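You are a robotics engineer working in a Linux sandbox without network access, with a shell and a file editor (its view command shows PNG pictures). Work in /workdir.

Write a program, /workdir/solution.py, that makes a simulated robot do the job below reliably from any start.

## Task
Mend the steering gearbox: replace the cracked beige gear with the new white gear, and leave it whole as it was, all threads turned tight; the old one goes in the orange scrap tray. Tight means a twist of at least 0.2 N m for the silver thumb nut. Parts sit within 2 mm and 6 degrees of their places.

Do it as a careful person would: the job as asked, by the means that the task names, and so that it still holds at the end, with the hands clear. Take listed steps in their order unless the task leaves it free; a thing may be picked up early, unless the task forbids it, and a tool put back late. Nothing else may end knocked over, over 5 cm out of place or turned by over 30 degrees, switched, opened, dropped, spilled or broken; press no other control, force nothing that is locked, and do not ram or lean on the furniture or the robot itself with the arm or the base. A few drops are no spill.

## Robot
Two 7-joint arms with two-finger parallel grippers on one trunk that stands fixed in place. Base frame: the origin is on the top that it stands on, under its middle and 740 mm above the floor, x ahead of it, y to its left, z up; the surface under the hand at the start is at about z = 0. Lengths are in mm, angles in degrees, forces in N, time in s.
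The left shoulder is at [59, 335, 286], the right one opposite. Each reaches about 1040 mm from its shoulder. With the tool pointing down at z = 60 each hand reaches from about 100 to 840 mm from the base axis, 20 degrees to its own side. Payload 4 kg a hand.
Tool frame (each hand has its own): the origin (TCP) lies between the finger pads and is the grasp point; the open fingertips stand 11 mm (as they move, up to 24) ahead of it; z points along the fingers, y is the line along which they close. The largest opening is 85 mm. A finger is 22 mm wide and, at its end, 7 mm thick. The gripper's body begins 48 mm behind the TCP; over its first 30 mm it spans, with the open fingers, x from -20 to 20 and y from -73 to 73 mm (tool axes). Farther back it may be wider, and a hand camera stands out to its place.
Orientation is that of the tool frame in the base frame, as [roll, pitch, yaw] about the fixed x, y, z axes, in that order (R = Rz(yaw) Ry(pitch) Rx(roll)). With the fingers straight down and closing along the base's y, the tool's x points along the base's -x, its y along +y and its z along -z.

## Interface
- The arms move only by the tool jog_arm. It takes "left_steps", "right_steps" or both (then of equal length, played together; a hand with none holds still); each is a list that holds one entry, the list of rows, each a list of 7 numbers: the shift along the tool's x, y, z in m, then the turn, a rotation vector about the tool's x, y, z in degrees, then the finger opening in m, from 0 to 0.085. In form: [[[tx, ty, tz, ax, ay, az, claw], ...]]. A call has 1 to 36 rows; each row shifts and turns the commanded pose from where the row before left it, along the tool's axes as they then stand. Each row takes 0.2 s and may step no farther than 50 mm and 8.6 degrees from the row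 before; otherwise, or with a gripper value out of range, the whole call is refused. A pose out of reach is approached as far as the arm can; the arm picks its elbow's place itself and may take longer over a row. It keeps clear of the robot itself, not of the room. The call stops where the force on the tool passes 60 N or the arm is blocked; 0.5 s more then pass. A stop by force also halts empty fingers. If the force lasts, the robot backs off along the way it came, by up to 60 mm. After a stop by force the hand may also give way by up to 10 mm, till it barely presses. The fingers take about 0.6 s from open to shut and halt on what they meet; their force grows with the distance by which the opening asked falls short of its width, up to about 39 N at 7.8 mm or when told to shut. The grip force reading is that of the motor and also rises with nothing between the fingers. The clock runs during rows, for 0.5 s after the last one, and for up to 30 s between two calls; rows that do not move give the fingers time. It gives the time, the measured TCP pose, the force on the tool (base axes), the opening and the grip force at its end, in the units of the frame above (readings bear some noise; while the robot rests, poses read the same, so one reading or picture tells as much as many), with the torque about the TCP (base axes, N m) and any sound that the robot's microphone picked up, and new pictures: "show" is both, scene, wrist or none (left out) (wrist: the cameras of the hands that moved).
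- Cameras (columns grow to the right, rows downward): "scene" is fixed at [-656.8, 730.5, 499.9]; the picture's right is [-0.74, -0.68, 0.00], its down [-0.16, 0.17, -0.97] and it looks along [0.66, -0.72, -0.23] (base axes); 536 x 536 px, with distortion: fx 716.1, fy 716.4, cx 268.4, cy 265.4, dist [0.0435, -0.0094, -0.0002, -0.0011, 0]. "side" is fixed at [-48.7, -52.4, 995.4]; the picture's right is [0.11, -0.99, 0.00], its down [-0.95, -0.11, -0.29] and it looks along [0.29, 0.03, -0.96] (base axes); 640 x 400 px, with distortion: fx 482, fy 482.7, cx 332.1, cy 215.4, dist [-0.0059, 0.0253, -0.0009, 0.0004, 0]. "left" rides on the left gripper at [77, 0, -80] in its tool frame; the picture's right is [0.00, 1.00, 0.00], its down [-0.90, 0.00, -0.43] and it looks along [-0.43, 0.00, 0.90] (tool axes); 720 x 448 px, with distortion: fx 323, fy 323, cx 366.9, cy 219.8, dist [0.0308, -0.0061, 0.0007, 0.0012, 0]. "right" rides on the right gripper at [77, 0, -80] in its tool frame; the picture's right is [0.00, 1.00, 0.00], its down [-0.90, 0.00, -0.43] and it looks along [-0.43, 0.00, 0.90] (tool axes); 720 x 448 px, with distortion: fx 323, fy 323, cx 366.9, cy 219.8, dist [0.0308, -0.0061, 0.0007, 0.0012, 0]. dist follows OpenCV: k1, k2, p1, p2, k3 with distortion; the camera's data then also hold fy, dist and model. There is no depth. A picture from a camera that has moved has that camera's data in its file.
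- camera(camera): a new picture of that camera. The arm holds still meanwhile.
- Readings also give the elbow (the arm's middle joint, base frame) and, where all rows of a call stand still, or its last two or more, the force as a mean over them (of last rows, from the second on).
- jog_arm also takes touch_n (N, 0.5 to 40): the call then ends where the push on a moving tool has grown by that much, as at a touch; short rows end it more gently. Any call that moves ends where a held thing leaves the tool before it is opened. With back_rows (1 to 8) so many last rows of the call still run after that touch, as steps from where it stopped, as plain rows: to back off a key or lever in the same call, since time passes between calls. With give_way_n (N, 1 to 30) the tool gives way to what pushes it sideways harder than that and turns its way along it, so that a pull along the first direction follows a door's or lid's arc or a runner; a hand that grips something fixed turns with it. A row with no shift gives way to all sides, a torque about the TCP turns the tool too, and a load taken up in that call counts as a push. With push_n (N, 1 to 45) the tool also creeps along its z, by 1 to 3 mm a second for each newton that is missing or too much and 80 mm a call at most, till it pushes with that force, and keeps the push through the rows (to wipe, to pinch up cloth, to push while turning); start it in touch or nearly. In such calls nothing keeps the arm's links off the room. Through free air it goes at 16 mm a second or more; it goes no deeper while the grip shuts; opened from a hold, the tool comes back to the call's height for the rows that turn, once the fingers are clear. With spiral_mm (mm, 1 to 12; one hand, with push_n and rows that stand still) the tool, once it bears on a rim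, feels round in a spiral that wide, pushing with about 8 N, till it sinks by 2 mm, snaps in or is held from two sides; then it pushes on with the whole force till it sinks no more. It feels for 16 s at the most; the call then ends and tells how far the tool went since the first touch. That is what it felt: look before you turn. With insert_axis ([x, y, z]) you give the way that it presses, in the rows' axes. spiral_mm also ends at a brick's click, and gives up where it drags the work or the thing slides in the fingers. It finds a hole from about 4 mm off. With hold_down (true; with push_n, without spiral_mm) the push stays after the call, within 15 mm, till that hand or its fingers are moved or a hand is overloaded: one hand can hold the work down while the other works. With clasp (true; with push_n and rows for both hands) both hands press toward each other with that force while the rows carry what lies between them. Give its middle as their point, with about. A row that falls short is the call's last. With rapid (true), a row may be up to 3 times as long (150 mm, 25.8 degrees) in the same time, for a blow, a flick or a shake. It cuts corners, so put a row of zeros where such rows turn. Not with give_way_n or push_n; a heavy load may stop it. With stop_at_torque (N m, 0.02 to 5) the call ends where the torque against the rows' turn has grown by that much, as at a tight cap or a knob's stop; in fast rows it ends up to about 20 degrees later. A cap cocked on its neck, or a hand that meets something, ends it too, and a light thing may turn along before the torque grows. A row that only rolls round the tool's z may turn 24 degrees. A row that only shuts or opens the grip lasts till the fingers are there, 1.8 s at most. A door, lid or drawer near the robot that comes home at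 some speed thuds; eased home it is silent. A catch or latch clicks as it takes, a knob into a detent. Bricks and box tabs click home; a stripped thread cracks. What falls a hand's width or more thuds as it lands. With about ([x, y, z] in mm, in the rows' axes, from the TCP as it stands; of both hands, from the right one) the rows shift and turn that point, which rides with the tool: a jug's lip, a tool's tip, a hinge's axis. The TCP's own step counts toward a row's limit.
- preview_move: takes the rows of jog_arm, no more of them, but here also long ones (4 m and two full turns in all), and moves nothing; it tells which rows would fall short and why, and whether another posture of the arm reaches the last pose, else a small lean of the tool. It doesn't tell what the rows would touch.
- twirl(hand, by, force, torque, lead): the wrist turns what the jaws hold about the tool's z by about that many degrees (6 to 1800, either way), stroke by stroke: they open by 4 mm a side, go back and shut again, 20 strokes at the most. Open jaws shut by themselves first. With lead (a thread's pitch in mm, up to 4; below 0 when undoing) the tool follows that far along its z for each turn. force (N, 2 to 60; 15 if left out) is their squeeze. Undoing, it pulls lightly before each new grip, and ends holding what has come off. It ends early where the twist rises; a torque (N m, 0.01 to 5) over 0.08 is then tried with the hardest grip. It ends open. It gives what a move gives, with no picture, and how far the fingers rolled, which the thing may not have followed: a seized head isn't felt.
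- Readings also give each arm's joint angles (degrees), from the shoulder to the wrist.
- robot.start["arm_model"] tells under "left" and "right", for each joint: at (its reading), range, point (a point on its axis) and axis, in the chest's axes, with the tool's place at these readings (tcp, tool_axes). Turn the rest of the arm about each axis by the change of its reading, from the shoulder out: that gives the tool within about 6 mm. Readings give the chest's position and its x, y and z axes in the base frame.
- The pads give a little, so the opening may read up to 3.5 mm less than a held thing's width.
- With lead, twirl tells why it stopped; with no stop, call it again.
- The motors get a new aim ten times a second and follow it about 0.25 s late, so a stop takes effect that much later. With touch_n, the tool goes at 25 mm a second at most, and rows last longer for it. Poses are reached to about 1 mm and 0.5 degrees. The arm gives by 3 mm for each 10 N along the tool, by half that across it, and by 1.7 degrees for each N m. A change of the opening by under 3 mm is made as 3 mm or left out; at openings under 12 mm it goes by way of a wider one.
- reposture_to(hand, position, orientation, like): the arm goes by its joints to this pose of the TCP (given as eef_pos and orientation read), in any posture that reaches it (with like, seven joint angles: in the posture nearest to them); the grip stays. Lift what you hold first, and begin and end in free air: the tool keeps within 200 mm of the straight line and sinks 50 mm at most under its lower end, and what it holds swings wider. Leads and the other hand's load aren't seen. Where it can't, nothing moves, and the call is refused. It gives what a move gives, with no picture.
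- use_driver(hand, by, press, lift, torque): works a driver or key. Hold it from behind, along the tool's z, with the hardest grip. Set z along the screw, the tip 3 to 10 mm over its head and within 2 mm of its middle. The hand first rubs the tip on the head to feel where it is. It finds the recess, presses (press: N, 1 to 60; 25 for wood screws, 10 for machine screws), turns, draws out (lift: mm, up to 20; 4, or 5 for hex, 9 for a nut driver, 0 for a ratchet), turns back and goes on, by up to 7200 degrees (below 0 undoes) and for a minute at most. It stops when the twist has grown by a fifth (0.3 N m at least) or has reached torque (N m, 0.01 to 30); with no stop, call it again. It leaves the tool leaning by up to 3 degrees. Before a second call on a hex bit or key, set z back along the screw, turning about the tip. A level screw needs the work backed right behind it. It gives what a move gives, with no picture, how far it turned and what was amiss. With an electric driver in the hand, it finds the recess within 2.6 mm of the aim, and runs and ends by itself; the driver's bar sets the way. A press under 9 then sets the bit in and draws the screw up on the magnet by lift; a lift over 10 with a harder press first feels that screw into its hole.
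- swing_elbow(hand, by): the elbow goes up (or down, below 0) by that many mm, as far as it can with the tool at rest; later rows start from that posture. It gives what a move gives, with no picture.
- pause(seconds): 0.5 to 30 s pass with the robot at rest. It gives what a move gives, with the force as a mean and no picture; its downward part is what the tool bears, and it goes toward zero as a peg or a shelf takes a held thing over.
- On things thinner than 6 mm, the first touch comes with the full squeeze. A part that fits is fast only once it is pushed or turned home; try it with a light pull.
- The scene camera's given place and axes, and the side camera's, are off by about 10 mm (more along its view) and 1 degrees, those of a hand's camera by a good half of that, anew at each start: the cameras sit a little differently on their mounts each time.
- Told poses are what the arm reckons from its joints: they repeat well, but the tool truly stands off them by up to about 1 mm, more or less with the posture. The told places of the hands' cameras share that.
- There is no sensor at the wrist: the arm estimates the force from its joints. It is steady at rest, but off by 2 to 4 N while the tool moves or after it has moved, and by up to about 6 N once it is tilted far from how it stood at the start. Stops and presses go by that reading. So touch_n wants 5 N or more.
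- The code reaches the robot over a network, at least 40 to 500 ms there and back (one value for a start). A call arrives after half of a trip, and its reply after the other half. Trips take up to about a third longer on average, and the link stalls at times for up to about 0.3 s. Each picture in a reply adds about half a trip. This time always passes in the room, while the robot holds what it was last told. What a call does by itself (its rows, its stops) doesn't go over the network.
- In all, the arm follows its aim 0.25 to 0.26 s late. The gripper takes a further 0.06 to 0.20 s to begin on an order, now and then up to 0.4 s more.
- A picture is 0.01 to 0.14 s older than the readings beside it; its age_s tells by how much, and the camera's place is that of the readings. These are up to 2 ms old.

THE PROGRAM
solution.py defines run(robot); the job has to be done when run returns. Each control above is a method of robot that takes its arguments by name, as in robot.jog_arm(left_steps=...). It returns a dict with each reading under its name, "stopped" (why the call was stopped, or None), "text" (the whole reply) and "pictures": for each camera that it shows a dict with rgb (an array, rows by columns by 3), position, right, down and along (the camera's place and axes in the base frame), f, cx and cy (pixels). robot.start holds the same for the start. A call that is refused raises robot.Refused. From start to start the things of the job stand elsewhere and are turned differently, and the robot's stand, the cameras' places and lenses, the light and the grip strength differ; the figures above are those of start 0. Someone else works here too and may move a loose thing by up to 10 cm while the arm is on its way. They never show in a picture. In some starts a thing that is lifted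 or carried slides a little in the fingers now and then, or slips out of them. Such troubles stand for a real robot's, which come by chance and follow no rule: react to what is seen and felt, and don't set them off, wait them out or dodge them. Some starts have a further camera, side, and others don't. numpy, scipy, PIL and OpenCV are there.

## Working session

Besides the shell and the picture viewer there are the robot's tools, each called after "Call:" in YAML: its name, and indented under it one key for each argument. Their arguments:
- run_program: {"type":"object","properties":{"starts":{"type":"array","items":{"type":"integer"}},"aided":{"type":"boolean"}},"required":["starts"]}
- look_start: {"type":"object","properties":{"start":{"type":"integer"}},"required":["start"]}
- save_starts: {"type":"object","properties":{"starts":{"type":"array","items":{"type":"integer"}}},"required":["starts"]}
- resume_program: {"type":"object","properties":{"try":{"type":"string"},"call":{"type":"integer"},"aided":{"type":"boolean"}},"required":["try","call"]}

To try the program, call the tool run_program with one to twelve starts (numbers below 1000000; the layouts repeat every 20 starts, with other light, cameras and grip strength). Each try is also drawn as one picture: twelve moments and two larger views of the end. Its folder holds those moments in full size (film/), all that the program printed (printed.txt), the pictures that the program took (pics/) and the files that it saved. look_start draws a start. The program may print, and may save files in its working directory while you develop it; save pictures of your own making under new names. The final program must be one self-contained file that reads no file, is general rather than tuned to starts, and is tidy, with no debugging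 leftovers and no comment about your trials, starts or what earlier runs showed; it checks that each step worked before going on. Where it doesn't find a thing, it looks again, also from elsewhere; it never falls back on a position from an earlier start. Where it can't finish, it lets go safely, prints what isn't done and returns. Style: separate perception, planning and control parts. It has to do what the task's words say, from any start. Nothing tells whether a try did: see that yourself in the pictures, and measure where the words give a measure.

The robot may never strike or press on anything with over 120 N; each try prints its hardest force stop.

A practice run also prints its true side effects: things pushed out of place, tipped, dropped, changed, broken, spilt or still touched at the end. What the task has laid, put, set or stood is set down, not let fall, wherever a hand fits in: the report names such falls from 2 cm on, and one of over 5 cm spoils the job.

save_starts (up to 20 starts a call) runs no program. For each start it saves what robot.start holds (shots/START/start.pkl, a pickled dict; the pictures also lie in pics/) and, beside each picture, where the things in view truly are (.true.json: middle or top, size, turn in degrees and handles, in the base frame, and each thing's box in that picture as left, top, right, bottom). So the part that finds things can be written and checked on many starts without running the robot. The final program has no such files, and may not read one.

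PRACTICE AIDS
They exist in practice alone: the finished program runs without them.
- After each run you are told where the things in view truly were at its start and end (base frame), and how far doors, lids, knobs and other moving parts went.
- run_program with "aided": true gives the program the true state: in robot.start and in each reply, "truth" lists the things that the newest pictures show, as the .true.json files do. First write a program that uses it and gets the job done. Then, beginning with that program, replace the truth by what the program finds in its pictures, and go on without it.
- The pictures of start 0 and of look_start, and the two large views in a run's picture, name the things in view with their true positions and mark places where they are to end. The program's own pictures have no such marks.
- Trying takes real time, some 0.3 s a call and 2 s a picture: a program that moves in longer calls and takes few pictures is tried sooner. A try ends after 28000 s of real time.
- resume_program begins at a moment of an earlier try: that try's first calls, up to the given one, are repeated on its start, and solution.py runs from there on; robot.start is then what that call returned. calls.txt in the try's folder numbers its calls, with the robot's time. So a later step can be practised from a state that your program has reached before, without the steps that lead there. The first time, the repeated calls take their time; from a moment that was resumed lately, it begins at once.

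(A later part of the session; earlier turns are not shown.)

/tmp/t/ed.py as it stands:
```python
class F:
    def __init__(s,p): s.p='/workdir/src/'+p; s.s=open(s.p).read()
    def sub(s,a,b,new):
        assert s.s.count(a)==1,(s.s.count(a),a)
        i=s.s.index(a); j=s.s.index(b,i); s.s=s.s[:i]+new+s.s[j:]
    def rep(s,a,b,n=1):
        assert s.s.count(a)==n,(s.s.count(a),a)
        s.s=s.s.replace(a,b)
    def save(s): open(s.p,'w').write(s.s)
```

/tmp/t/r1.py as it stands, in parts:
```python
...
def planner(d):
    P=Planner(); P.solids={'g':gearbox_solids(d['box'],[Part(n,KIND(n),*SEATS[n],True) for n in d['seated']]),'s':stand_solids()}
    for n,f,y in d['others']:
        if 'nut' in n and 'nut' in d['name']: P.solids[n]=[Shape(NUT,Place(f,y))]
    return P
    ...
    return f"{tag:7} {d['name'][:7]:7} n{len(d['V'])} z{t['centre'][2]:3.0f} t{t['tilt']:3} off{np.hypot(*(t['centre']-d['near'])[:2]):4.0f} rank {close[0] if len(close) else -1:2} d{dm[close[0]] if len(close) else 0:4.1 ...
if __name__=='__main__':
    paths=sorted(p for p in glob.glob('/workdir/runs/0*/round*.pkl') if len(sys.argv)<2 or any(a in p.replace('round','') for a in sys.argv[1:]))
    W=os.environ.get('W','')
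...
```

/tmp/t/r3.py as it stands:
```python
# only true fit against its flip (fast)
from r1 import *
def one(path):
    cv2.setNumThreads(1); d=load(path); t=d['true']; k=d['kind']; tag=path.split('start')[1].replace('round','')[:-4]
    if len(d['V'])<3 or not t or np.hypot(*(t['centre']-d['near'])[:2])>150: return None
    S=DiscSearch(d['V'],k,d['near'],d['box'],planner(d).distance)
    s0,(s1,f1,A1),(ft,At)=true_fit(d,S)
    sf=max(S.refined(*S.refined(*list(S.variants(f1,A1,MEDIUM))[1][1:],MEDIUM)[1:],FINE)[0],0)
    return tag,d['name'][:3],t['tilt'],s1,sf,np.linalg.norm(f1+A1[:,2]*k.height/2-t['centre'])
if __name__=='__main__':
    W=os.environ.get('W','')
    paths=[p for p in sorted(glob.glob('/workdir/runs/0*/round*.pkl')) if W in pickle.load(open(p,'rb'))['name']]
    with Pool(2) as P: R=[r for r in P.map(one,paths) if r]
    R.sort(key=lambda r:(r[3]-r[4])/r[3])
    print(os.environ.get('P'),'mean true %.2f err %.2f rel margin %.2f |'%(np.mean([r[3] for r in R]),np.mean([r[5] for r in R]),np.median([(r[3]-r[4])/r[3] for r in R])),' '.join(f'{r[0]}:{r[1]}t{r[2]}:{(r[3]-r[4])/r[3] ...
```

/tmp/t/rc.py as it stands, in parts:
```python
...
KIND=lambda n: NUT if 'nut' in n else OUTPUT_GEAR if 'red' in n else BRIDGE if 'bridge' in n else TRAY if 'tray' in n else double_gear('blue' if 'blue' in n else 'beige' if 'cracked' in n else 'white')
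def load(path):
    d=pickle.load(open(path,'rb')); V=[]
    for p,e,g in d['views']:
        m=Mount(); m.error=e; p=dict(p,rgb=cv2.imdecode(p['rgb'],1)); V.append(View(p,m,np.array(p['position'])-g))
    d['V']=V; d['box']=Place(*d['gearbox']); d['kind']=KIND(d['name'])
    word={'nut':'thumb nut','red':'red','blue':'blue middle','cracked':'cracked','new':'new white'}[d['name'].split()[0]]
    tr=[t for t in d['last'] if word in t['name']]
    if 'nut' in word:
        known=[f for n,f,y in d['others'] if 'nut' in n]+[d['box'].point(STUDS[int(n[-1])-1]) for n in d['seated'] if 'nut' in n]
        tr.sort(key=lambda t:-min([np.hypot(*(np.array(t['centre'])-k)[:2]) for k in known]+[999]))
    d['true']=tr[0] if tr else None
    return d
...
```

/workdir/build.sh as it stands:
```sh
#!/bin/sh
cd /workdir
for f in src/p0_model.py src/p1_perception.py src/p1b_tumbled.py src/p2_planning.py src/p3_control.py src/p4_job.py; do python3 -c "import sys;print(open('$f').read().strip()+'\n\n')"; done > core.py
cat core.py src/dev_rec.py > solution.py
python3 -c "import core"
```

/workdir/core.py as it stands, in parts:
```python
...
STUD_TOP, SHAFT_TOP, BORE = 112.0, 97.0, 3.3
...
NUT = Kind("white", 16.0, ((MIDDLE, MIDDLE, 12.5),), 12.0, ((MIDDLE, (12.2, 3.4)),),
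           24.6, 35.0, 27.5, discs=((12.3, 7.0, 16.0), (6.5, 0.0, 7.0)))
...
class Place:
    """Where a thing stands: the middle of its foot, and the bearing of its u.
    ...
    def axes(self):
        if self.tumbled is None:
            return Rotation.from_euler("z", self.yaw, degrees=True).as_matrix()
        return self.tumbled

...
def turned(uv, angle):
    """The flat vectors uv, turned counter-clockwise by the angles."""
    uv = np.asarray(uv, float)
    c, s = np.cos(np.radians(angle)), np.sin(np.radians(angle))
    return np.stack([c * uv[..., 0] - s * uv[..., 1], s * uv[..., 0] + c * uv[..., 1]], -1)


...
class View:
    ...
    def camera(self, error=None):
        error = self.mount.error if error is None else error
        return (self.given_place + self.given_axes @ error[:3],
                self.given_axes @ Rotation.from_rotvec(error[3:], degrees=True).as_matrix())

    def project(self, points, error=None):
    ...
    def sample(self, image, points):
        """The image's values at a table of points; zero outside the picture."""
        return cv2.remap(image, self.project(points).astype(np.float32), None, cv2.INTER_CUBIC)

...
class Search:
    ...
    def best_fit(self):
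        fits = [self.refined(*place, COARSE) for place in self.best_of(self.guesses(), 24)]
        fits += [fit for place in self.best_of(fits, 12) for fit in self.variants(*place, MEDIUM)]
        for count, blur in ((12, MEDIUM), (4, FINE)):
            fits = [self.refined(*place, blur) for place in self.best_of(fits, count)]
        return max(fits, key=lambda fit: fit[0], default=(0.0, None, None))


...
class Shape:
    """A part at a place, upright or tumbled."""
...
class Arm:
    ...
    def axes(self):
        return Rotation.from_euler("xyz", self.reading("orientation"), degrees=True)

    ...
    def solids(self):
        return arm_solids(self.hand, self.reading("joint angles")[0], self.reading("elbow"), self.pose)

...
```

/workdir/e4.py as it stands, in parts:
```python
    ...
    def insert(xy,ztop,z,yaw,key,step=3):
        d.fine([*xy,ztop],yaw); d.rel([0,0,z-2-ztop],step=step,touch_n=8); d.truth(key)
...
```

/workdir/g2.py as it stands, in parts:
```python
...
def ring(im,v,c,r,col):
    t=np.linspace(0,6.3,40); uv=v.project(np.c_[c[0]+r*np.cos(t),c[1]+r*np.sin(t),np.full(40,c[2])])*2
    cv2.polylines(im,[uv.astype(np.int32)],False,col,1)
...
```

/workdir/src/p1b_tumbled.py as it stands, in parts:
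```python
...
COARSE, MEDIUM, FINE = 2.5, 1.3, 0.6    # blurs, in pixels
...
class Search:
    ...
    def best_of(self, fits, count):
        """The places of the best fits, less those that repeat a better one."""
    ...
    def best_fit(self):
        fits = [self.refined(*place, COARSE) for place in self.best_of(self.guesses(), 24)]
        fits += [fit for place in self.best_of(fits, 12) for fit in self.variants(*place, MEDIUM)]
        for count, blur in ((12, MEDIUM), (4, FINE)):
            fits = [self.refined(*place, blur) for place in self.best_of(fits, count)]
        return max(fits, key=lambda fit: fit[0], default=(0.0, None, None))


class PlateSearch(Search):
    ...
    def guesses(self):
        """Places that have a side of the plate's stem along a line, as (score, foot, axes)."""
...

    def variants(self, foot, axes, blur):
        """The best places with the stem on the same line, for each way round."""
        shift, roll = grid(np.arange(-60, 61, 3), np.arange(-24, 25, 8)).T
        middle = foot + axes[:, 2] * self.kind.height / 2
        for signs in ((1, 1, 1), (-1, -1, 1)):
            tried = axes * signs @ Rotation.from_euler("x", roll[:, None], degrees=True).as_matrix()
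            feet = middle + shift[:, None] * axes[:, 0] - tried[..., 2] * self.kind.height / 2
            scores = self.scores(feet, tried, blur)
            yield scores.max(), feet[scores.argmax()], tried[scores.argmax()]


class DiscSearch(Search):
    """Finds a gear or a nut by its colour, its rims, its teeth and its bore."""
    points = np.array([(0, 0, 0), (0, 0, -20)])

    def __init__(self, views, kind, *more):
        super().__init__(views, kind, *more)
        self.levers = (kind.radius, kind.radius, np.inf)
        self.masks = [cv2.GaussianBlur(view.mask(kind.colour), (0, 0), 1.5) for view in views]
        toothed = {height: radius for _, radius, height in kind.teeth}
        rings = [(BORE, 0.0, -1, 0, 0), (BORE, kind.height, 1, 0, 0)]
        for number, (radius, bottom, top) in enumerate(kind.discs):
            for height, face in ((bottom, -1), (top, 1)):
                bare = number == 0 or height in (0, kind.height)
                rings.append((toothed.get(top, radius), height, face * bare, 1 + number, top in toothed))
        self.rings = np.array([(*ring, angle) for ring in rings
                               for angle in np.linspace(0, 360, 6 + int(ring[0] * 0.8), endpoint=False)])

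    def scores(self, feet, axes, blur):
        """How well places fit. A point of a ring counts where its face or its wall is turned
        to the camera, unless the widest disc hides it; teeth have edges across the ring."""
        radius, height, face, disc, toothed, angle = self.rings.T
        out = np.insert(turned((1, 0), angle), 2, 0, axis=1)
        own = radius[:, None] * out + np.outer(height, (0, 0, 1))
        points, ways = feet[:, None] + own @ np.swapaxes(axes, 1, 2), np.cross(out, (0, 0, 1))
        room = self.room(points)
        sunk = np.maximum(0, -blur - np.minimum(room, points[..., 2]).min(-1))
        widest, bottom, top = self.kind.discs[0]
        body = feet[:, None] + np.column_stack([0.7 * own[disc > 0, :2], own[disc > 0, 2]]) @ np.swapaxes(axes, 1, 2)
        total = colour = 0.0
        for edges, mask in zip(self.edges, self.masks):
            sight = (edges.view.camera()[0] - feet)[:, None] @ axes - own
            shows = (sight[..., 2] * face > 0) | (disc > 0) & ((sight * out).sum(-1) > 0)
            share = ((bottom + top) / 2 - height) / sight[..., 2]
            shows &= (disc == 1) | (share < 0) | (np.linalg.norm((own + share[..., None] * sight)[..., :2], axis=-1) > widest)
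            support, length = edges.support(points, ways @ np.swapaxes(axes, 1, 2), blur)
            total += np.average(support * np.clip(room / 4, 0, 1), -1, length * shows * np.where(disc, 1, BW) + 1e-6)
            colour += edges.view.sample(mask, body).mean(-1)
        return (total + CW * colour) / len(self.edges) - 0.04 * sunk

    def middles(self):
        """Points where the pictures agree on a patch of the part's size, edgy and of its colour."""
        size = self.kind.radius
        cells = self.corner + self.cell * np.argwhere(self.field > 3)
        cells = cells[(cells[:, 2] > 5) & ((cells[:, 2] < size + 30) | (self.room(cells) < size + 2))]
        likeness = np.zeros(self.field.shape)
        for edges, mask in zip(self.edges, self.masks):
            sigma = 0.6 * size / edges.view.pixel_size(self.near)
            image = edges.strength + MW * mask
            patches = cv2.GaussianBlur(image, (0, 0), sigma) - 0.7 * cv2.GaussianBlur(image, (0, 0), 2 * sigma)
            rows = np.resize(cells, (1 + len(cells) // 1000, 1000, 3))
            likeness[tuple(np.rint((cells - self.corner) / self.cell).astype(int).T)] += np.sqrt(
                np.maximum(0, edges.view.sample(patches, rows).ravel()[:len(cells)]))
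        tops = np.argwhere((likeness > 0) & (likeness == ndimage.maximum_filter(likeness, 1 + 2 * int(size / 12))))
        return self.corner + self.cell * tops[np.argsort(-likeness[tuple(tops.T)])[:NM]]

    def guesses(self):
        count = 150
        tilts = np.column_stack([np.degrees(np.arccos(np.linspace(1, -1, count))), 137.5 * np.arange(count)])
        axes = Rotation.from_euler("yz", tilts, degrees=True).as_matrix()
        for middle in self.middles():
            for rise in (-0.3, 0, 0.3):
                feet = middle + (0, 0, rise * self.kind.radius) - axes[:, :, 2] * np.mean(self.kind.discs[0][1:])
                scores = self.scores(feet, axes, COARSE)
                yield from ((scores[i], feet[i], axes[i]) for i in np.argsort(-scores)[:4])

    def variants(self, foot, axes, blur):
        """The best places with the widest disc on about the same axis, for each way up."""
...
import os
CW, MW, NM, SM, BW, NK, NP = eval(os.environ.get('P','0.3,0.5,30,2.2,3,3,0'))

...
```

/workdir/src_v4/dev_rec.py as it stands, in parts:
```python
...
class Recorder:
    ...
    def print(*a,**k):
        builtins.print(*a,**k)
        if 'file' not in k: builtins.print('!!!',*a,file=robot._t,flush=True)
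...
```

View /workdir/v/a.png

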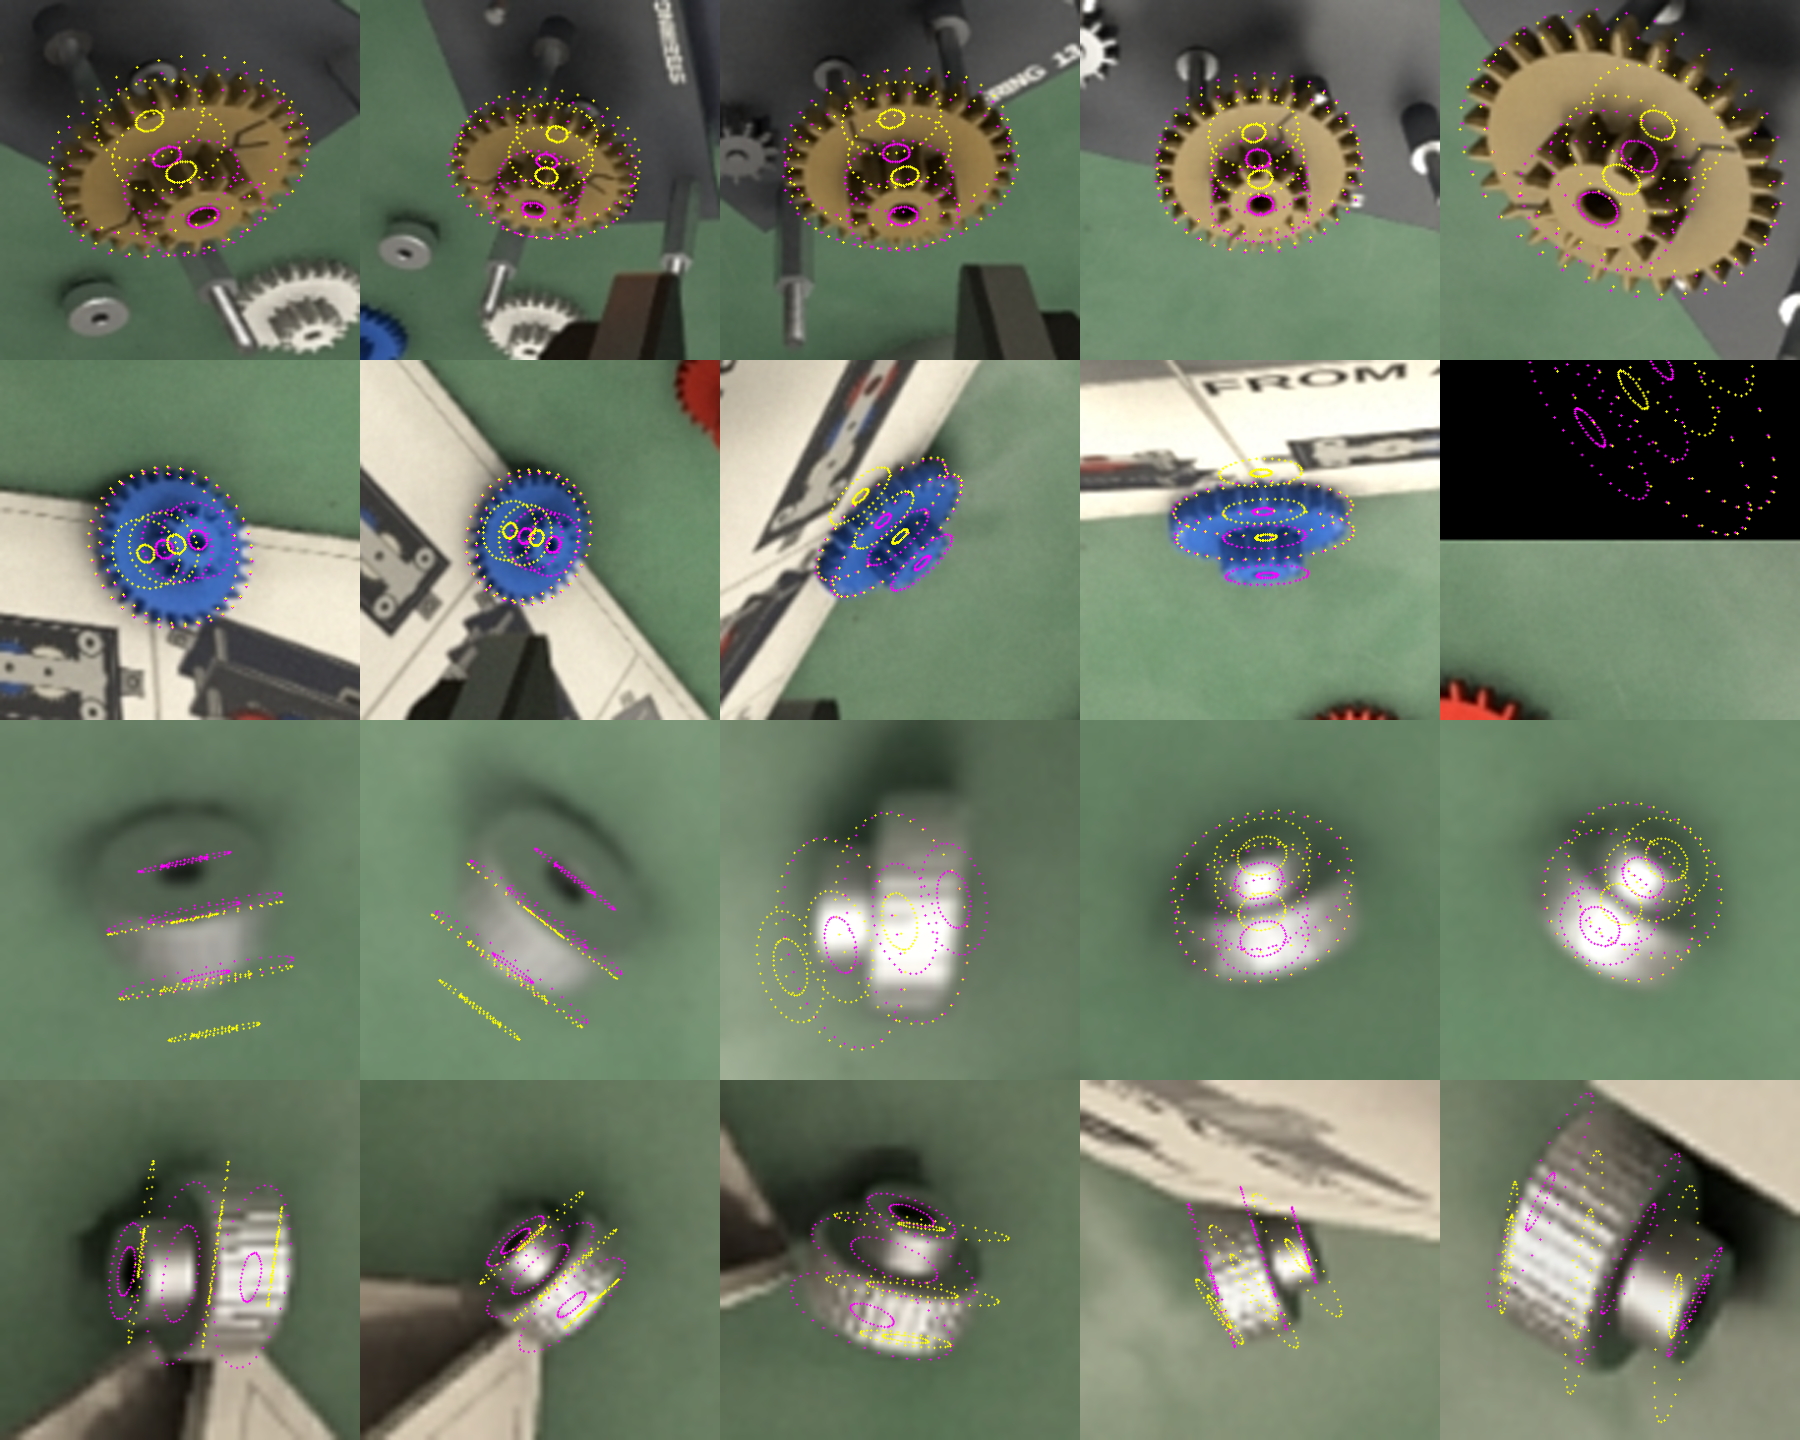

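```bash
cd /tmp/t; cat > e.py <<'E'
from ed import F
f=F('p1b_tumbled.py')
f.sub("class DiscSearch(Search):","    def middles(self):",'''class DiscSearch(Search):
    """Finds a gear or a nut by its colour, its rims and its dark bore."""
    points = np.array([(0, 0, 0), (0, 0, -20)])

    def __init__(self, views, kind, *more):
        super().__init__(views, kind, *more)
        self.levers = (kind.radius, kind.radius, np.inf)
        self.masks = [cv2.GaussianBlur(view.mask(kind.colour), (0, 0), 1.5) for view in views]
        self.shades = [cv2.GaussianBlur(np.log(view.rgb.mean(-1) + 25), (0, 0), 0.7) for view in views]
        toothed = {height: radius for _, radius, height in kind.teeth}
        rings = [(toothed.get(top, radius), height, face * (not number or height in (0, kind.height)), number)
                 for number, (radius, bottom, top) in enumerate(kind.discs)
                 for height, face in ((bottom, -1), (top, 1))]
        self.rims = np.array([(*ring, angle) for ring in rings
                              for angle in np.linspace(0, 360, 6 + int(ring[0] * 0.8), endpoint=False)])

    def bore_contrast(self, view, shade, feet, axes):
        """How much darker than its edge the mouth of the bore is that is turned to the camera."""
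        sight = view.camera()[0] - feet
        facing = (sight * axes[..., 2]).sum(-1) / np.linalg.norm(sight, axis=-1)
        mouth = feet + axes[..., 2] * np.where(facing > 0, self.kind.height, 0)[:, None]
        spots = np.vstack([turned((radius, 0), np.arange(0, 360, 45)) for radius in (BORE + 2, BORE - 2)])
        edge, inside = np.split(view.sample(shade, mouth[:, None] + spots @ np.swapaxes(axes[..., :2], 1, 2)), 2, 1)
        return np.clip((np.sort(edge)[:, 2] - inside.mean(-1)) / BC, 0, 1) * np.minimum(1, 2 * np.abs(facing))

    def scores(self, feet, axes, blur):
        """How well places fit. A point of a rim counts where its face or its wall is turned
        to the camera, unless the widest disc hides it. The part must rest on something."""
        radius, height, face, disc, angle = self.rims.T
        out, turns = np.insert(turned((1, 0), angle), 2, 0, axis=1), np.swapaxes(axes, 1, 2)
        own = radius[:, None] * out + np.outer(height, (0, 0, 1))
        points, body = feet[:, None] + own @ turns, feet[:, None] + own * (0.7, 0.7, 1) @ turns
        room = self.room(points)
        gap = np.minimum(np.minimum(room, self.room(body)), points[..., 2]).min(-1)
        widest, bottom, top = self.kind.discs[0]
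        total = 0.0
        for edges, mask, shade in zip(self.edges, self.masks, self.shades):
            sight = (edges.view.camera()[0] - feet)[:, None] @ axes - own
            shows = (sight[..., 2] * face > 0) | ((sight * out).sum(-1) > 0)
            share = ((bottom + top) / 2 - height) / sight[..., 2]
            beside = np.linalg.norm((own + share[..., None] * sight)[..., :2], axis=-1) > widest
            support, length = edges.support(points, np.cross(out, (0, 0, 1)) @ turns, blur)
            weights = length * shows * ((disc == 0) | (share < 0) | beside) + 1e-6
            total += (np.average(support * np.clip(room / 4, 0, 1), -1, weights)
                      + CW * edges.view.sample(mask, body).mean(-1)
                      + BW * self.bore_contrast(edges.view, shade, feet, axes))
        return total / len(self.edges) - 0.04 * np.maximum(0, -blur - gap) - FW * np.clip(gap - blur, 0, 5)

''')
f.rep("CW, MW, NM, SM, BW, NK, NP = eval(os.environ.get('P','0.3,0.5,30,2.2,3,3,0'))","CW, MW, NM, SM, BW, NK, NP, BC, FW = 0.1, 0.5, 30, 2.2, 0.15, 3, 3, 0.4, 0.01\nexec(os.environ.get('P',''))")
f.save()
E
python3 e.py; cd /workdir; ./build.sh; cd /tmp/t
export OMP_NUM_THREADS=1
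for P in "BW=0;FW=0" "BW=0" "BW=0.1" "BW=0.2" "BW=0.1;NK=5" "BW=0.1;SM=1.5"; do W=gear P=$P python3 r3.py; done
for P in "BW=0;FW=0" "BW=0" "BW=0.1" "BW=0.2" "BW=0.2;NP=2" "BW=0.3;NP=2;BC=0.25"; do W=nut P=$P python3 r3.py; done
```

```text
BW=0;FW=0 mean true 0.38 err 1.24 rel margin 0.37 | 50/295:blut0:-0.08 42/351:crat0:-0.05 51/310:blut50:-0.02 46/367:crat0:-0.01 50/364:newt56:0.13 53/475:newt0:0.23
BW=0 mean true 0.38 err 1.21 rel margin 0.37 | 50/295:blut0:-0.08 42/351:crat0:-0.03 46/367:crat0:-0.01 51/310:blut50:-0.00 50/364:newt56:0.14 53/475:newt0:0.23
BW=0.1 mean true 0.47 err 1.18 rel margin 0.43 | 51/310:blut50:0.11 42/351:crat0:0.17 50/295:blut0:0.18 53/475:newt0:0.18 46/367:crat0:0.20 53/449:crat0:0.29
BW=0.2 mean true 0.56 err 1.22 rel margin 0.38 | 53/475:newt0:0.15 51/310:blut50:0.21 53/449:crat0:0.24 46/367:crat0:0.30 42/351:crat0:0.31 50/295:blut0:0.32
BW=0.1;NK=5 mean true 0.47 err 1.19 rel margin 0.43 | 51/310:blut50:0.10 50/295:blut0:0.15 42/351:crat0:0.16 53/475:newt0:0.20 46/367:crat0:0.20 53/449:crat0:0.28
BW=0.1;SM=1.5 mean true 0.42 err 1.26 rel margin 0.33 | 51/310:blut50:0.14 46/367:crat0:0.15 50/295:blut0:0.16 53/475:newt0:0.17 42/351:crat0:0.18 53/449:crat0:0.28
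BW=0;FW=0 mean true 0.39 err 0.84 rel margin 0.23 | 49/602:nutt77:-0.28 51/111:nutt180:0.08 44/159:nutt90:0.11 46/203:nutt50:0.14 43/327:nutt180:0.14 43/181:nutt180:0.17
BW=0 mean true 0.39 err 0.80 rel margin 0.31 | 49/602:nutt77:-0.28 51/111:nutt180:0.08 44/159:nutt90:0.11 46/203:nutt50:0.14 43/327:nutt180:0.14 43/181:nutt180:0.17
BW=0.1 mean true 0.48 err 0.79 rel margin 0.32 | 49/602:nutt77:-0.45 51/111:nutt180:0.07 43/327:nutt180:0.11 43/181:nutt180:0.14 44/159:nutt90:0.19 46/203:nutt50:0.24
BW=0.2 mean true 0.56 err 0.79 rel margin 0.30 | 49/602:nutt77:-0.63 51/111:nutt180:0.06 43/327:nutt180:0.09 43/181:nutt180:0.11 42/207:nutt180:0.21 53/655:nutt50:0.21
BW=0.2;NP=2 mean true 0.60 err 0.75 rel margin 0.29 | 49/602:nutt77:-0.57 51/111:nutt180:0.07 43/327:nutt180:0.09 43/181:nutt180:0.11 53/655:nutt50:0.22 42/207:nutt180:0.22
BW=0.3;NP=2;BC=0.25 mean true 0.69 err 0.79 rel margin 0.24 | 51/111:nutt180:0.05 44/159:nutt90:0.07 43/327:nutt180:0.08 43/181:nutt180:0.10 53/655:nutt50:0.14 42/207:nutt180:0.18
```

```bash
cd /tmp/t; export OMP_NUM_THREADS=1; P="NP=2" python3 r1.py | sed 's/ rank/ r/; s/ true / T/; s/ flip / F/; s/ found / =/' | awk '{print}' | cut -c1-110
```

```text
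40/109  nut 1   n5 z  8 t  0 off  28 r  1 d 1.4 T0.66>0.69 e0.6 F0.45 =0.69 e  0.8 dz  0.0 t   2 7s 
40/276  blue ge n5 z 10 t  0 off  29 r  0 d 4.9 T0.57>0.61 e1.8 F0.37 =0.60 e  1.6 dz  0.9 t   3 8s 
40/359  blue ge n5 z 81 t146 off  79 r  0 d11.1 T0.45>0.47 e0.3 F0.32 =0.43 e  1.0 dz -0.8 t 145 7s 
42/134  nut 1   n5 z114 t  0 off   1 r  1 d 5.3 T0.65>0.66 e0.2 F0.32 =0.66 e  0.3 dz  0.2 t   2 6s 
42/207  nut 2   n5 z108 t180 off  30 r -1 d 0.0 T0.37>0.43 e1.7 F0.32 =0.43 e  1.8 dz  1.3 t 171 7s 
42/268  nut 3   n5 z  8 t  0 off  61 r  0 d 4.9 T0.60>0.62 e0.7 F0.40 =0.62 e  0.9 dz  0.8 t   5 7s 
42/351  cracked n5 z107 t  0 off  58 r  0 d 2.3 T0.43>0.46 e1.2 F0.35 =0.46 e  1.2 dz  1.2 t   4 9s 
43/181  nut 1   n5 z  8 t180 off  60 r  0 d 4.4 T0.60>0.61 e0.4 F0.53 =0.61 e  0.3 dz  0.2 t 179 7s 
43/267  nut 2   n5 z 10 t 50 off  32 r -1 d 0.0 T0.34>0.39 e0.5 F0.25 =0.42 e 90.5 dz -0.5 t  21 7s BAD
43/327  nut 3   n5 z  8 t180 off  27 r  0 d 4.0 T0.56>0.61 e0.9 F0.55 =0.61 e  1.0 dz  0.5 t 179 7s 
43/374  red gea n5 z 17 t  0 off   2 r  0 d 4.6 T0.64>0.65 e0.9 F0.23 =0.64 e  0.8 dz -0.2 t   0 7s 
43/425  cracked n5 z 10 t180 off 256 r -1 d 0.0 T0.27>0.27 e1.1 F0.18 =0.17 e343.6 dz 10.4 t 122 8s BAD
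44/159  nut 2   n5 z 13 t 90 off  80 r -1 d 0.0 T0.32>0.37 e1.4 F0.28 =0.35 e 98.6 dz -3.5 t   0 6s BAD
44/392  blue ge n5 z 10 t  0 off   1 r  0 d 4.2 T0.57>0.58 e0.7 F0.36 =0.57 e  1.2 dz  1.2 t   4 7s 
44/466  red gea n5 z 17 t  0 off 187 r 15 d 5.5 T0.23>0.24 e0.8 F0.09 =0.24 e  0.9 dz -0.5 t   0 8s 
44/559  nut 3   n5 z 13 t 90 off 260 r -1 d 0.0 T0.21>0.25 e3.0 F0.19 =0.62 e224.6 dz -5.0 t   6 7s BAD
46/145  nut 1   n5 z 10 t 50 off  44 r  2 d 4.2 T0.48>0.55 e0.9 F0.41 =0.56 e  1.0 dz  0.8 t  45 7s 
46/203  nut 2   n5 z 10 t 50 off   9 r  0 d 4.3 T0.40>0.45 e1.0 F0.35 =0.45 e  1.2 dz  0.7 t  52 7s 
46/270  nut 3   n5 z  8 t  0 off   1 r  0 d 1.5 T0.64>0.66 e0.3 F0.46 =0.66 e  0.3 dz -0.3 t   1 7s 
46/309  red gea n5 z 17 t  0 off  89 r  0 d 7.1 T0.50>0.52 e1.0 F0.25 =0.52 e  1.2 dz  0.0 t   1 8s 
46/343  blue ge n5 z 10 t  0 off   3 r  0 d 4.3 T0.56>0.58 e1.7 F0.37 =0.57 e  1.6 dz  1.2 t   4 9s 
46/367  cracked n5 z 66 t  0 off   1 r  0 d 6.5 T0.40>0.47 e1.6 F0.32 =0.48 e  1.6 dz  1.3 t   2 9s 
47/116  nut 1   n5 z  8 t  0 off  36 r  1 d 1.5 T0.60>0.65 e0.9 F0.46 =0.64 e  0.7 dz -0.5 t   2 9s 
47/182  nut 2   n5 z  8 t  0 off   0 r  2 d 0.7 T0.60>0.67 e1.2 F0.43 =0.66 e  1.2 dz -0.2 t   1 7s 
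47/248  nut 3   n5 z 13 t 90 off 195 r 12 d 3.3 T0.23>0.28 e1.2 F0.25 =0.28 e  1.2 dz -1.0 t  86 6s 
47/318  red gea n5 z 16 t128 off  45 r  0 d16.7 T0.35>0.45 e1.6 F0.29 =0.21 e  8.6 dz  2.2 t 135 9s BAD
48/176  nut 1   n5 z114 t  0 off   0 r  3 d 2.5 T0.52>0.57 e0.7 F0.34 =0.56 e  1.1 dz -0.4 t   4 6s 
48/287  nut 2   n5 z  8 t  0 off 143 r -1 d 0.0 T0.41>0.48 e0.2 F0.29 =0.44 e128.8 dz  2.7 t  16 7s BAD
48/364  nut 3   n5 z114 t  0 off   1 r -1 d 0.0 T0.55>0.59 e0.7 F0.34 =0.59 e  0.9 dz  0.0 t   1 7s 
48/446  blue ge n5 z 67 t164 off  51 r  0 d 5.7 T0.48>0.51 e1.5 F0.33 =0.53 e  2.5 dz -0.8 t 164 9s 
49/262  red gea n5 z 17 t  0 off  74 r  0 d 4.1 T0.60>0.63 e1.0 F0.25 =0.63 e  1.0 dz  0.2 t   2 9s 
49/290  blue ge n5 z 10 t  0 off   3 r  0 d 5.1 T0.56>0.59 e1.5 F0.37 =0.59 e  1.5 dz  0.9 t   3 8s 
49/385  red gea n5 z 17 t  0 off 123 r  0 d 5.5 T0.45>0.57 e2.6 F0.23 =0.57 e  2.6 dz  0.1 t   1 8s 
49/602  nut 1   n5 z 13 t 77 off  58 r  0 d 6.7 T0.24>0.27 e1.1 F0.40 =0.32 e134.3 dz 96.4 t   1 7s BAD
50/110  nut 1   n5 z 10 t 50 off   2 r  0 d 4.7 T0.47>0.51 e1.1 F0.31 =0.50 e  0.9 dz  0.5 t  51 7s 
50/174  nut 2   n5 z  8 t  0 off   1 r  1 d 0.7 T0.68>0.68 e0.2 F0.43 =0.69 e  0.5 dz  0.5 t   3 6s 
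50/273  red gea n5 z 17 t  0 off  82 r  0 d 4.9 T0.61>0.62 e0.7 F0.23 =0.62 e  0.6 dz -0.1 t   1 7s 
50/295  blue ge n5 z 76 t  0 off   0 r  0 d 8.6 T0.46>0.47 e1.3 F0.35 =0.47 e  1.2 dz  0.9 t   4 8s 
50/364  new gea n5 z 28 t 56 off 115 r  0 d15.3 T0.43>0.49 e1.3 F0.31 =0.48 e  1.3 dz -0.1 t  57 7s 
51/111  nut 1   n5 z  8 t180 off  94 r  0 d 4.1 T0.54>0.58 e1.2 F0.54 =0.58 e  1.2 dz  1.0 t 177 6s 
51/172  nut 2   n5 z  8 t  0 off   4 r  0 d 0.8 T0.62>0.65 e0.8 F0.40 =0.65 e  0.9 dz  0.3 t   4 6s 
51/234  nut 3   n5 z  8 t  0 off  69 r  1 d 1.3 T0.61>0.61 e0.2 F0.43 =0.61 e  0.5 dz -0.0 t   4 6s 
51/282  red gea n5 z 22 t 11 off 103 r  0 d16.5 T0.43>0.44 e0.7 F0.19 =0.44 e  0.5 dz -0.2 t  10 7s 
51/310  blue ge n5 z 27 t 50 off 111 r  0 d 2.9 T0.38>0.40 e0.5 F0.33 =0.40 e  0.7 dz  0.1 t  51 8s 
51/364  new gea n5 z 11 t177 off  75 r  6 d11.8 T0.48>0.50 e1.1 F0.28 =0.49 e  1.8 dz  1.2 t 173 7s 
53/180  nut 1   n5 z114 t  0 off   0 r -1 d 0.0 T0.51>0.53 e0.6 F0.33 =0.53 e  0.8 dz  0.3 t   4 6s 
53/337  nut 3   n5 z114 t  0 off   1 r  2 d 2.6 T0.55>0.58 e0.8 F0.35 =0.58 e  0.5 dz -0.3 t   2 6s 
53/449  cracked n5 z 14 t  0 off   5 r  0 d 3.9 T0.49>0.55 e2.0 F0.41 =0.55 e  1.9 dz -1.9 t   6 8s 
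53/475  new gea n5 z 10 t  0 off  54 r  0 d 5.5 T0.44>0.44 e0.6 F0.37 =0.43 e  0.9 dz  0.8 t   3 8s 
53/655  nut 2   n5 z 10 t 50 off   6 r  0 d 6.6 T0.37>0.46 e1.5 F0.35 =0.46 e  1.5 dz  0.9 t  45 6s 
```

```bash
cd /tmp/t; cat > e.py <<'E'
from ed import F
f=F('p1b_tumbled.py')
f.rep("for place in self.best_of(self.guesses(), 24)]","for place in self.best_of(self.guesses(), NG)]")
f.sub("""        for middle in self.middles():
            for rise in""","    def variants(self, foot, axes, blur):\n        \"\"\"The best places with the widest","""        for rank, middle in enumerate(self.middles()):
            for _ in range(2 + NR // (1 + rank)):
                feet = (middle + self.random.normal(0, JT * self.kind.radius, (count, 3))
                        - axes[:, :, 2] * (np.mean(self.kind.discs[0][1:]) + self.kind.height / 2) / 2)
                scores = self.scores(feet, axes, COARSE)
                yield from ((scores[i], feet[i], axes[i]) for i in np.argsort(-scores)[:3])

""")
f.rep("3, 3, 0.4, 0.01\n","3, 2, 0.4, 0.01\nNG, NR, JT = 40, 20, 0.15\n")
f.save()
E
python3 e.py; cd /workdir; ./build.sh; cd /tmp/t
python3 - <<'E'
s=open('r1.py').read()
s=s.replace("if 'nut' in n and 'nut' in d['name']: P.solids[n]=[Shape(NUT,Place(f,y))]","if n!='tray' and 'nut' in d['name']: P.solids[n]=[Shape(KIND(n),Place(f,y))]")
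open('r1.py','w').write(s)
E
export OMP_NUM_THREADS=1; P="NM=60" python3 r1.py 43/267 44/159 44/559 47/318 48/287 49/602 47/248 42/207 48/364 53/180 40/359 51/364 43/425 44/466 | sed 's/ rank/ r/; s/ true / T/; s/ flip / F/; s/ found / =/' | cut -c1-110
```

```text
40/359  blue ge n5 z 81 t146 off  79 r  0 d11.1 T0.45>0.47 e0.3 F0.32 =0.46 e  0.2 dz -0.1 t 144 13s 
42/207  nut 2   n5 z108 t180 off  30 r -1 d 0.0 T0.37>0.42 e1.7 F0.33 =0.43 e  2.0 dz  1.3 t 171 10s 
43/267  nut 2   n5 z 10 t 50 off  32 r -1 d 0.0 T0.34>0.39 e0.5 F0.24 =0.31 e 24.2 dz -1.8 t  20 10s BAD
43/425  cracked n5 z 10 t180 off 256 r -1 d 0.0 T0.27>0.27 e0.7 F0.18 =0.16 e286.6 dz  8.9 t 133 11s BAD
44/159  nut 2   n5 z 13 t 90 off  80 r -1 d 0.0 T0.32>0.37 e1.4 F0.28 =0.35 e 98.8 dz -3.5 t   0 9s BAD
44/466  red gea n5 z 17 t  0 off 187 r 15 d 5.5 T0.23>0.24 e0.7 F0.08 =0.23 e  0.6 dz -0.5 t   0 12s 
44/559  nut 3   n5 z 13 t 90 off 260 r -1 d 0.0 T0.21>0.24 e1.9 F0.19 =0.62 e224.5 dz -4.9 t   6 10s BAD
47/248  nut 3   n5 z 13 t 90 off 195 r 12 d 3.3 T0.23>0.28 e1.1 F0.25 =0.28 e  1.3 dz -1.1 t  87 9s 
47/318  red gea n5 z 16 t128 off  45 r  0 d16.7 T0.35>0.45 e1.6 F0.29 =0.45 e  1.6 dz -0.2 t 124 13s 
48/287  nut 2   n5 z  8 t  0 off 143 r -1 d 0.0 T0.41>0.49 e0.3 F0.32 =0.48 e  0.2 dz -0.1 t   5 9s 
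48/364  nut 3   n5 z114 t  0 off   1 r -1 d 0.0 T0.55>0.60 e0.7 F0.30 =0.59 e  0.8 dz -0.0 t   1 12s 
49/602  nut 1   n5 z 13 t 77 off  58 r  0 d 6.7 T0.24>0.27 e1.0 F0.40 =0.40 e  2.7 dz -0.7 t  81 14s BAD
51/364  new gea n5 z 11 t177 off  75 r  6 d11.8 T0.48>0.50 e1.6 F0.31 =0.49 e  1.5 dz  1.1 t 174 17s 
53/180  nut 1   n5 z114 t  0 off   0 r -1 d 0.0 T0.51>0.53 e0.5 F0.33 =0.54 e  0.9 dz  0.3 t   4 15s 
```

```bash
cd /tmp/t; cat > r4.py <<'E'
from r1 import *
ims=[]
for a in sys.argv[1:]:
    path=[p for p in glob.glob('/workdir/runs/0*/round*.pkl') if a in p.replace('round','')][0]
    d=load(path); S=DiscSearch(d['V'],d['kind'],d['near'],d['box'],planner(d).distance); M=S.middles(); s,f,A=S.best_fit()
    print(a,d['true'],f.round(),s,d['others'])
    for v in d['V'][1:4:2]:
        im=v.rgb[...,::-1].astype(np.uint8).copy()
        for m in M: cv2.circle(im,tuple(v.project(m).round().astype(int).tolist()),2,(0,0,255),-1)
        cv2.circle(im,tuple(v.project(np.array(d['true']['centre'],float)).round().astype(int).tolist()),22,(255,0,255),1)
        cv2.circle(im,tuple(v.project(f+A[:,2]*8).round().astype(int).tolist()),22,(0,255,255),1)
        ims.append(im)
cv2.imwrite('/workdir/v/a.png',np.vstack([np.hstack(ims[i:i+2]) for i in range(0,len(ims),2)]))
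E
export OMP_NUM_THREADS=1; P="NM=60" python3 r4.py 43/267 44/159 44/559 | cut -c1-700
```

```text
43/267 {'name': 'silver thumb nut', 'centre': [216.0, 135.0, 10.0], 'size': [25.0, 25.0, 16.0], 'yaw': 6.0, 'tilt': 50, 'foot_top_z': [-6.0, 27.0]} [237. 132.   1.] 0.3128812630822011 [('nut 1', array([239.97278052, 129.27023416,   0.        ]), np.float64(0.0)), ('new gear', array([255.70509274, 215.75814536,   0.        ]), np.float64(-92.21829879575193)), ('tray', array([ 148.81048168, -141.59178307,    0.        ]), np.float64(92.0))]
44/159 {'name': 'silver thumb nut', 'centre': [442.0, -442.0, 13.0], 'size': [25.0, 25.0, 16.0], 'yaw': 54.0, 'tilt': 90, 'foot_top_z': [-2.0, 27.0]} [ 441. -541.    2.] 0.3524616739055002 [('nut 1', array([ 441.27245138, -540.34749866,    0.        ]), np.float64(0.0)), ('new gear', array([ 185.17984212, -172.58857807,    0.        ]), np.float64(85.0368375171605)), ('tray', array([ 297.8463366 , -590.83347139,    0.        ]), np.float64(88.0))]
44/559 {'name': 'silver thumb nut', 'centre': [442.0, -442.0, 13.0], 'size': [25.0, 25.0, 16.0], 'yaw': 54.0, 'tilt': 90, 'foot_top_z': [-2.0, 27.0]} [ 388. -225.    0.] 0.6160249837476157 [('nut 1', array([ 441.27245138, -540.34749866,    0.        ]), np.float64(0.0)), ('nut 2', array([ 299.36840898, -195.30952034,    0.        ]), np.float64(0.0)), ('cracked gear', array([ 287.7752058 , -587.91409171,    0.        ]), np.float64(-60.33642290247428)), ('tray', array([ 287.8463366 , -588.33347139,    0.        ]), np.float64(88.0))]
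```

View /workdir/v/a.png

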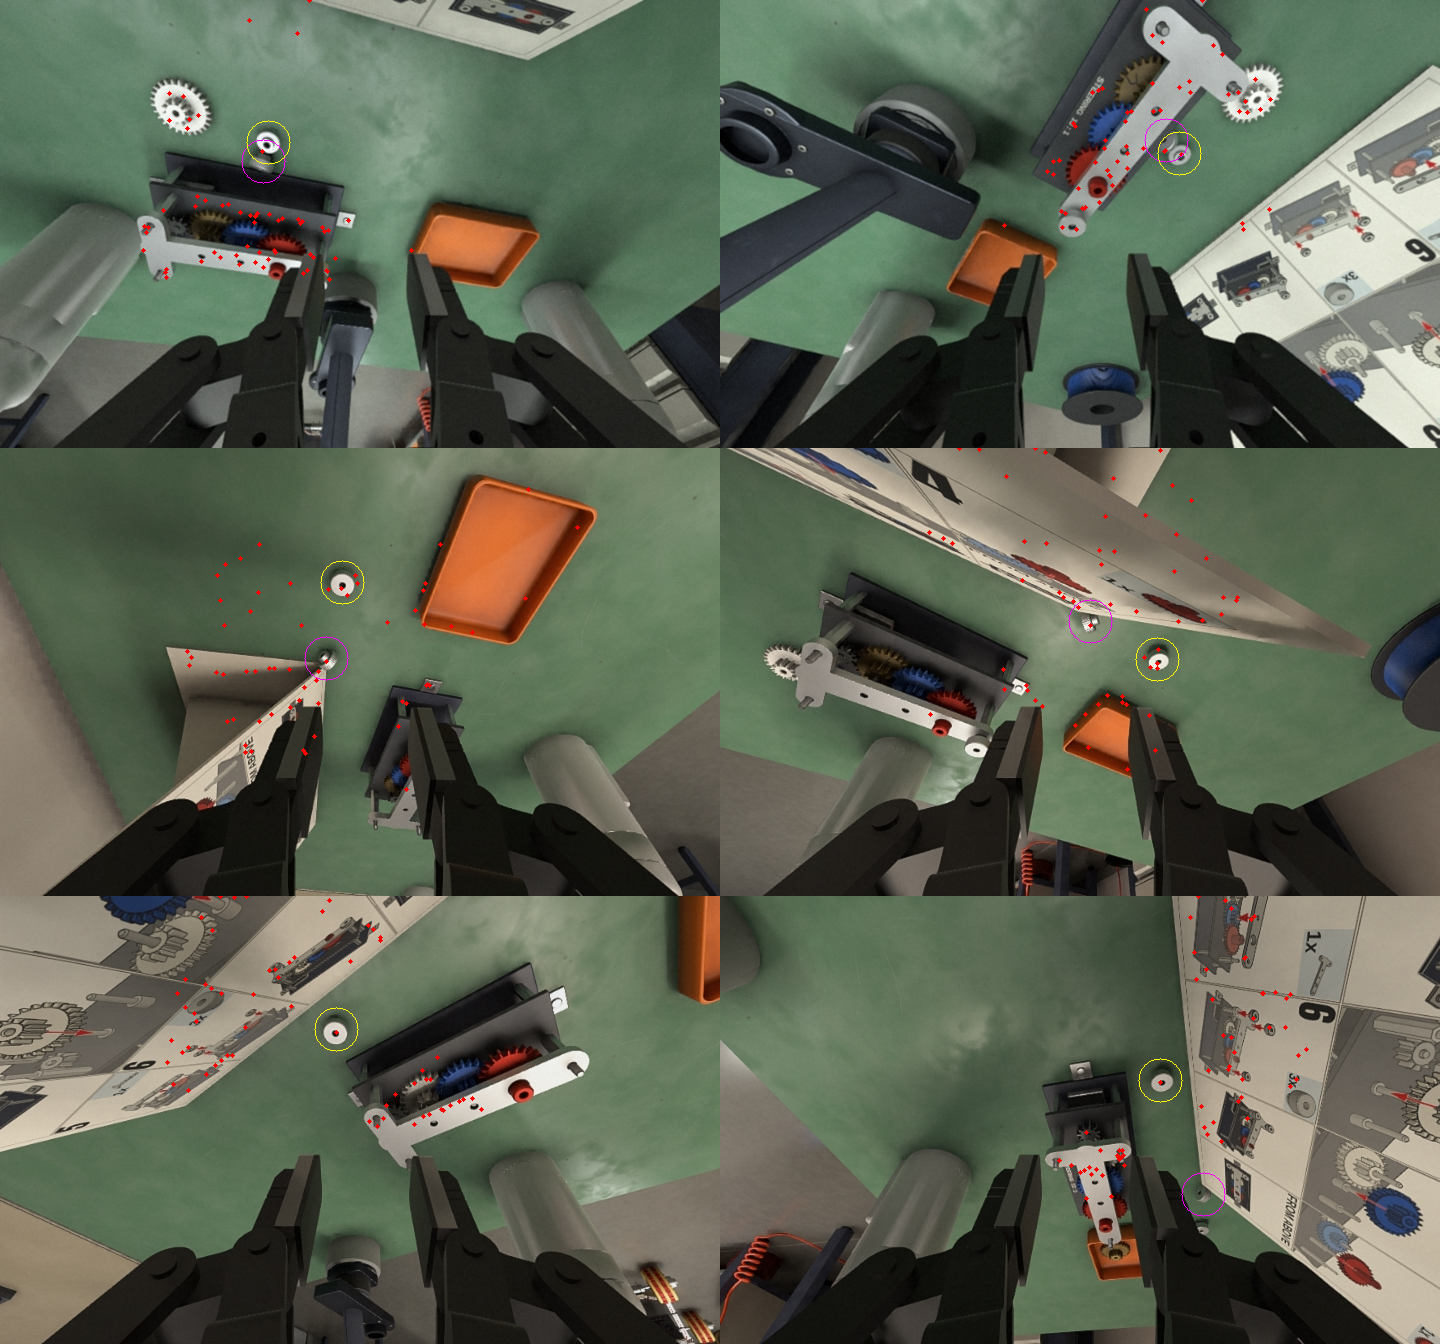

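```bash
cd /tmp/t; cat > e.py <<'E'
from ed import F
f=F('p1b_tumbled.py')
f.rep("image = edges.strength + MW * mask","image = edges.strength + MW * mask - GW * edges.view.mask(\"mat\")")
f.rep("""        room = self.room(points)
        gap = np.minimum(np.minimum(room, self.room(body)), points[..., 2]).min(-1)
""","""        room = self.room(points)
        gap = np.minimum(np.minimum(room, self.room(body)), points[..., 2]).min(-1)
        counts = np.clip(room / 4, 0, 1)
""")
f.rep("""            total += (np.average(support * np.clip(room / 4, 0, 1), -1, weights)
                      + CW * edges.view.sample(mask, body).mean(-1)
                      + BW * self.bore_contrast(edges.view, shade, feet, axes))
""","""            looks = CW * edges.view.sample(mask, body) + BW * self.bore_contrast(edges.view, shade, feet, axes)[:, None]
            total += np.average((support + looks) * counts, -1, weights)
""")
f.rep("NG, NR, JT = 40, 20, 0.15","NG, NR, JT, GW = 40, 20, 0.15, 0.5")
f.save()
E
python3 e.py; cd /workdir; ./build.sh; cd /tmp/t
python3 - <<'E'
s=open('rc.py').read()
s=s.replace("    d['true']=tr[0] if tr else None","    if path.endswith('start44/round559.pkl'): tr=[t for t in tr if abs(t['centre'][0]-388)<9]\n    d['true']=tr[0] if tr else None")
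open('rc.py','w').write(s)
E
cat > r5.py <<'E'
from r1 import *
def one(path):
    cv2.setNumThreads(1); d=load(path); t=d['true']; k=d['kind']; tag=path.split('start')[1].replace('round','')[:-4]
    if len(d['V'])<3 or not t or np.hypot(*(t['centre']-d['near'])[:2])>200: return None
    S=DiscSearch(d['V'],k,d['near'],d['box'],planner(d).distance); out=[]
    for mw,gw in eval(sys.argv[1]):
        core.MW,core.GW,core.NM=mw,gw,300; M=S.middles(); c=np.flatnonzero(np.linalg.norm(M-t['centre'],axis=1)<0.6*k.radius); out.append(c[0] if len(c) else 999)
    return tag,d['name'][:3],t['centre'][2],t['tilt'],out
if __name__=='__main__':
    with Pool(2) as P: R=[r for r in P.map(one,sorted(glob.glob('/workdir/runs/0*/round*.pkl'))) if r]
    for r in R:
        if max(r[4])>4: print(*r[:4],[int(x) for x in r[4]])
E
export OMP_NUM_THREADS=1; python3 r5.py "[(.5,0),(.5,.3),(.5,.7),(.2,.5),(1,.5),(0,.5),(.5,1.5)]"
```

```text
40/109 nut 8.0 0 [0, 0, 999, 0, 999, 0, 999]
40/359 blu 81.0 146 [0, 0, 0, 0, 0, 999, 0]
42/207 nut 108.0 180 [999, 999, 999, 999, 999, 999, 999]
42/268 nut 8.0 0 [999, 999, 999, 999, 999, 999, 999]
42/351 cra 107.0 0 [0, 0, 0, 0, 0, 999, 0]
43/267 nut 10.0 50 [999, 999, 999, 999, 999, 10, 999]
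44/159 nut 13.0 90 [0, 1, 999, 0, 999, 0, 999]
44/466 red 17.0 0 [15, 11, 14, 17, 8, 22, 14]
46/270 nut 8.0 0 [0, 0, 999, 0, 999, 3, 999]
47/182 nut 8.0 0 [1, 999, 999, 999, 999, 999, 999]
47/248 nut 13.0 90 [12, 10, 17, 19, 10, 21, 27]
48/176 nut 114.0 0 [3, 1, 0, 1, 0, 9, 0]
48/287 nut 8.0 0 [999, 999, 999, 999, 999, 999, 999]
48/364 nut 114.0 0 [999, 3, 1, 3, 1, 25, 2]
48/446 blu 67.0 164 [0, 0, 0, 6, 0, 999, 0]
50/174 nut 8.0 0 [2, 999, 999, 999, 999, 2, 999]
50/295 blu 76.0 0 [0, 0, 0, 0, 0, 999, 0]
51/172 nut 8.0 0 [0, 999, 999, 999, 999, 0, 999]
51/234 nut 8.0 0 [1, 0, 999, 0, 999, 22, 999]
51/310 blu 27.0 50 [0, 0, 0, 1, 0, 11, 0]
51/364 new 11.0 177 [6, 7, 7, 28, 4, 999, 8]
53/180 nut 114.0 0 [999, 5, 4, 4, 4, 999, 3]
53/337 nut 114.0 0 [2, 0, 0, 0, 0, 22, 0]
53/449 cra 14.0 0 [0, 0, 0, 0, 0, 999, 0]
```

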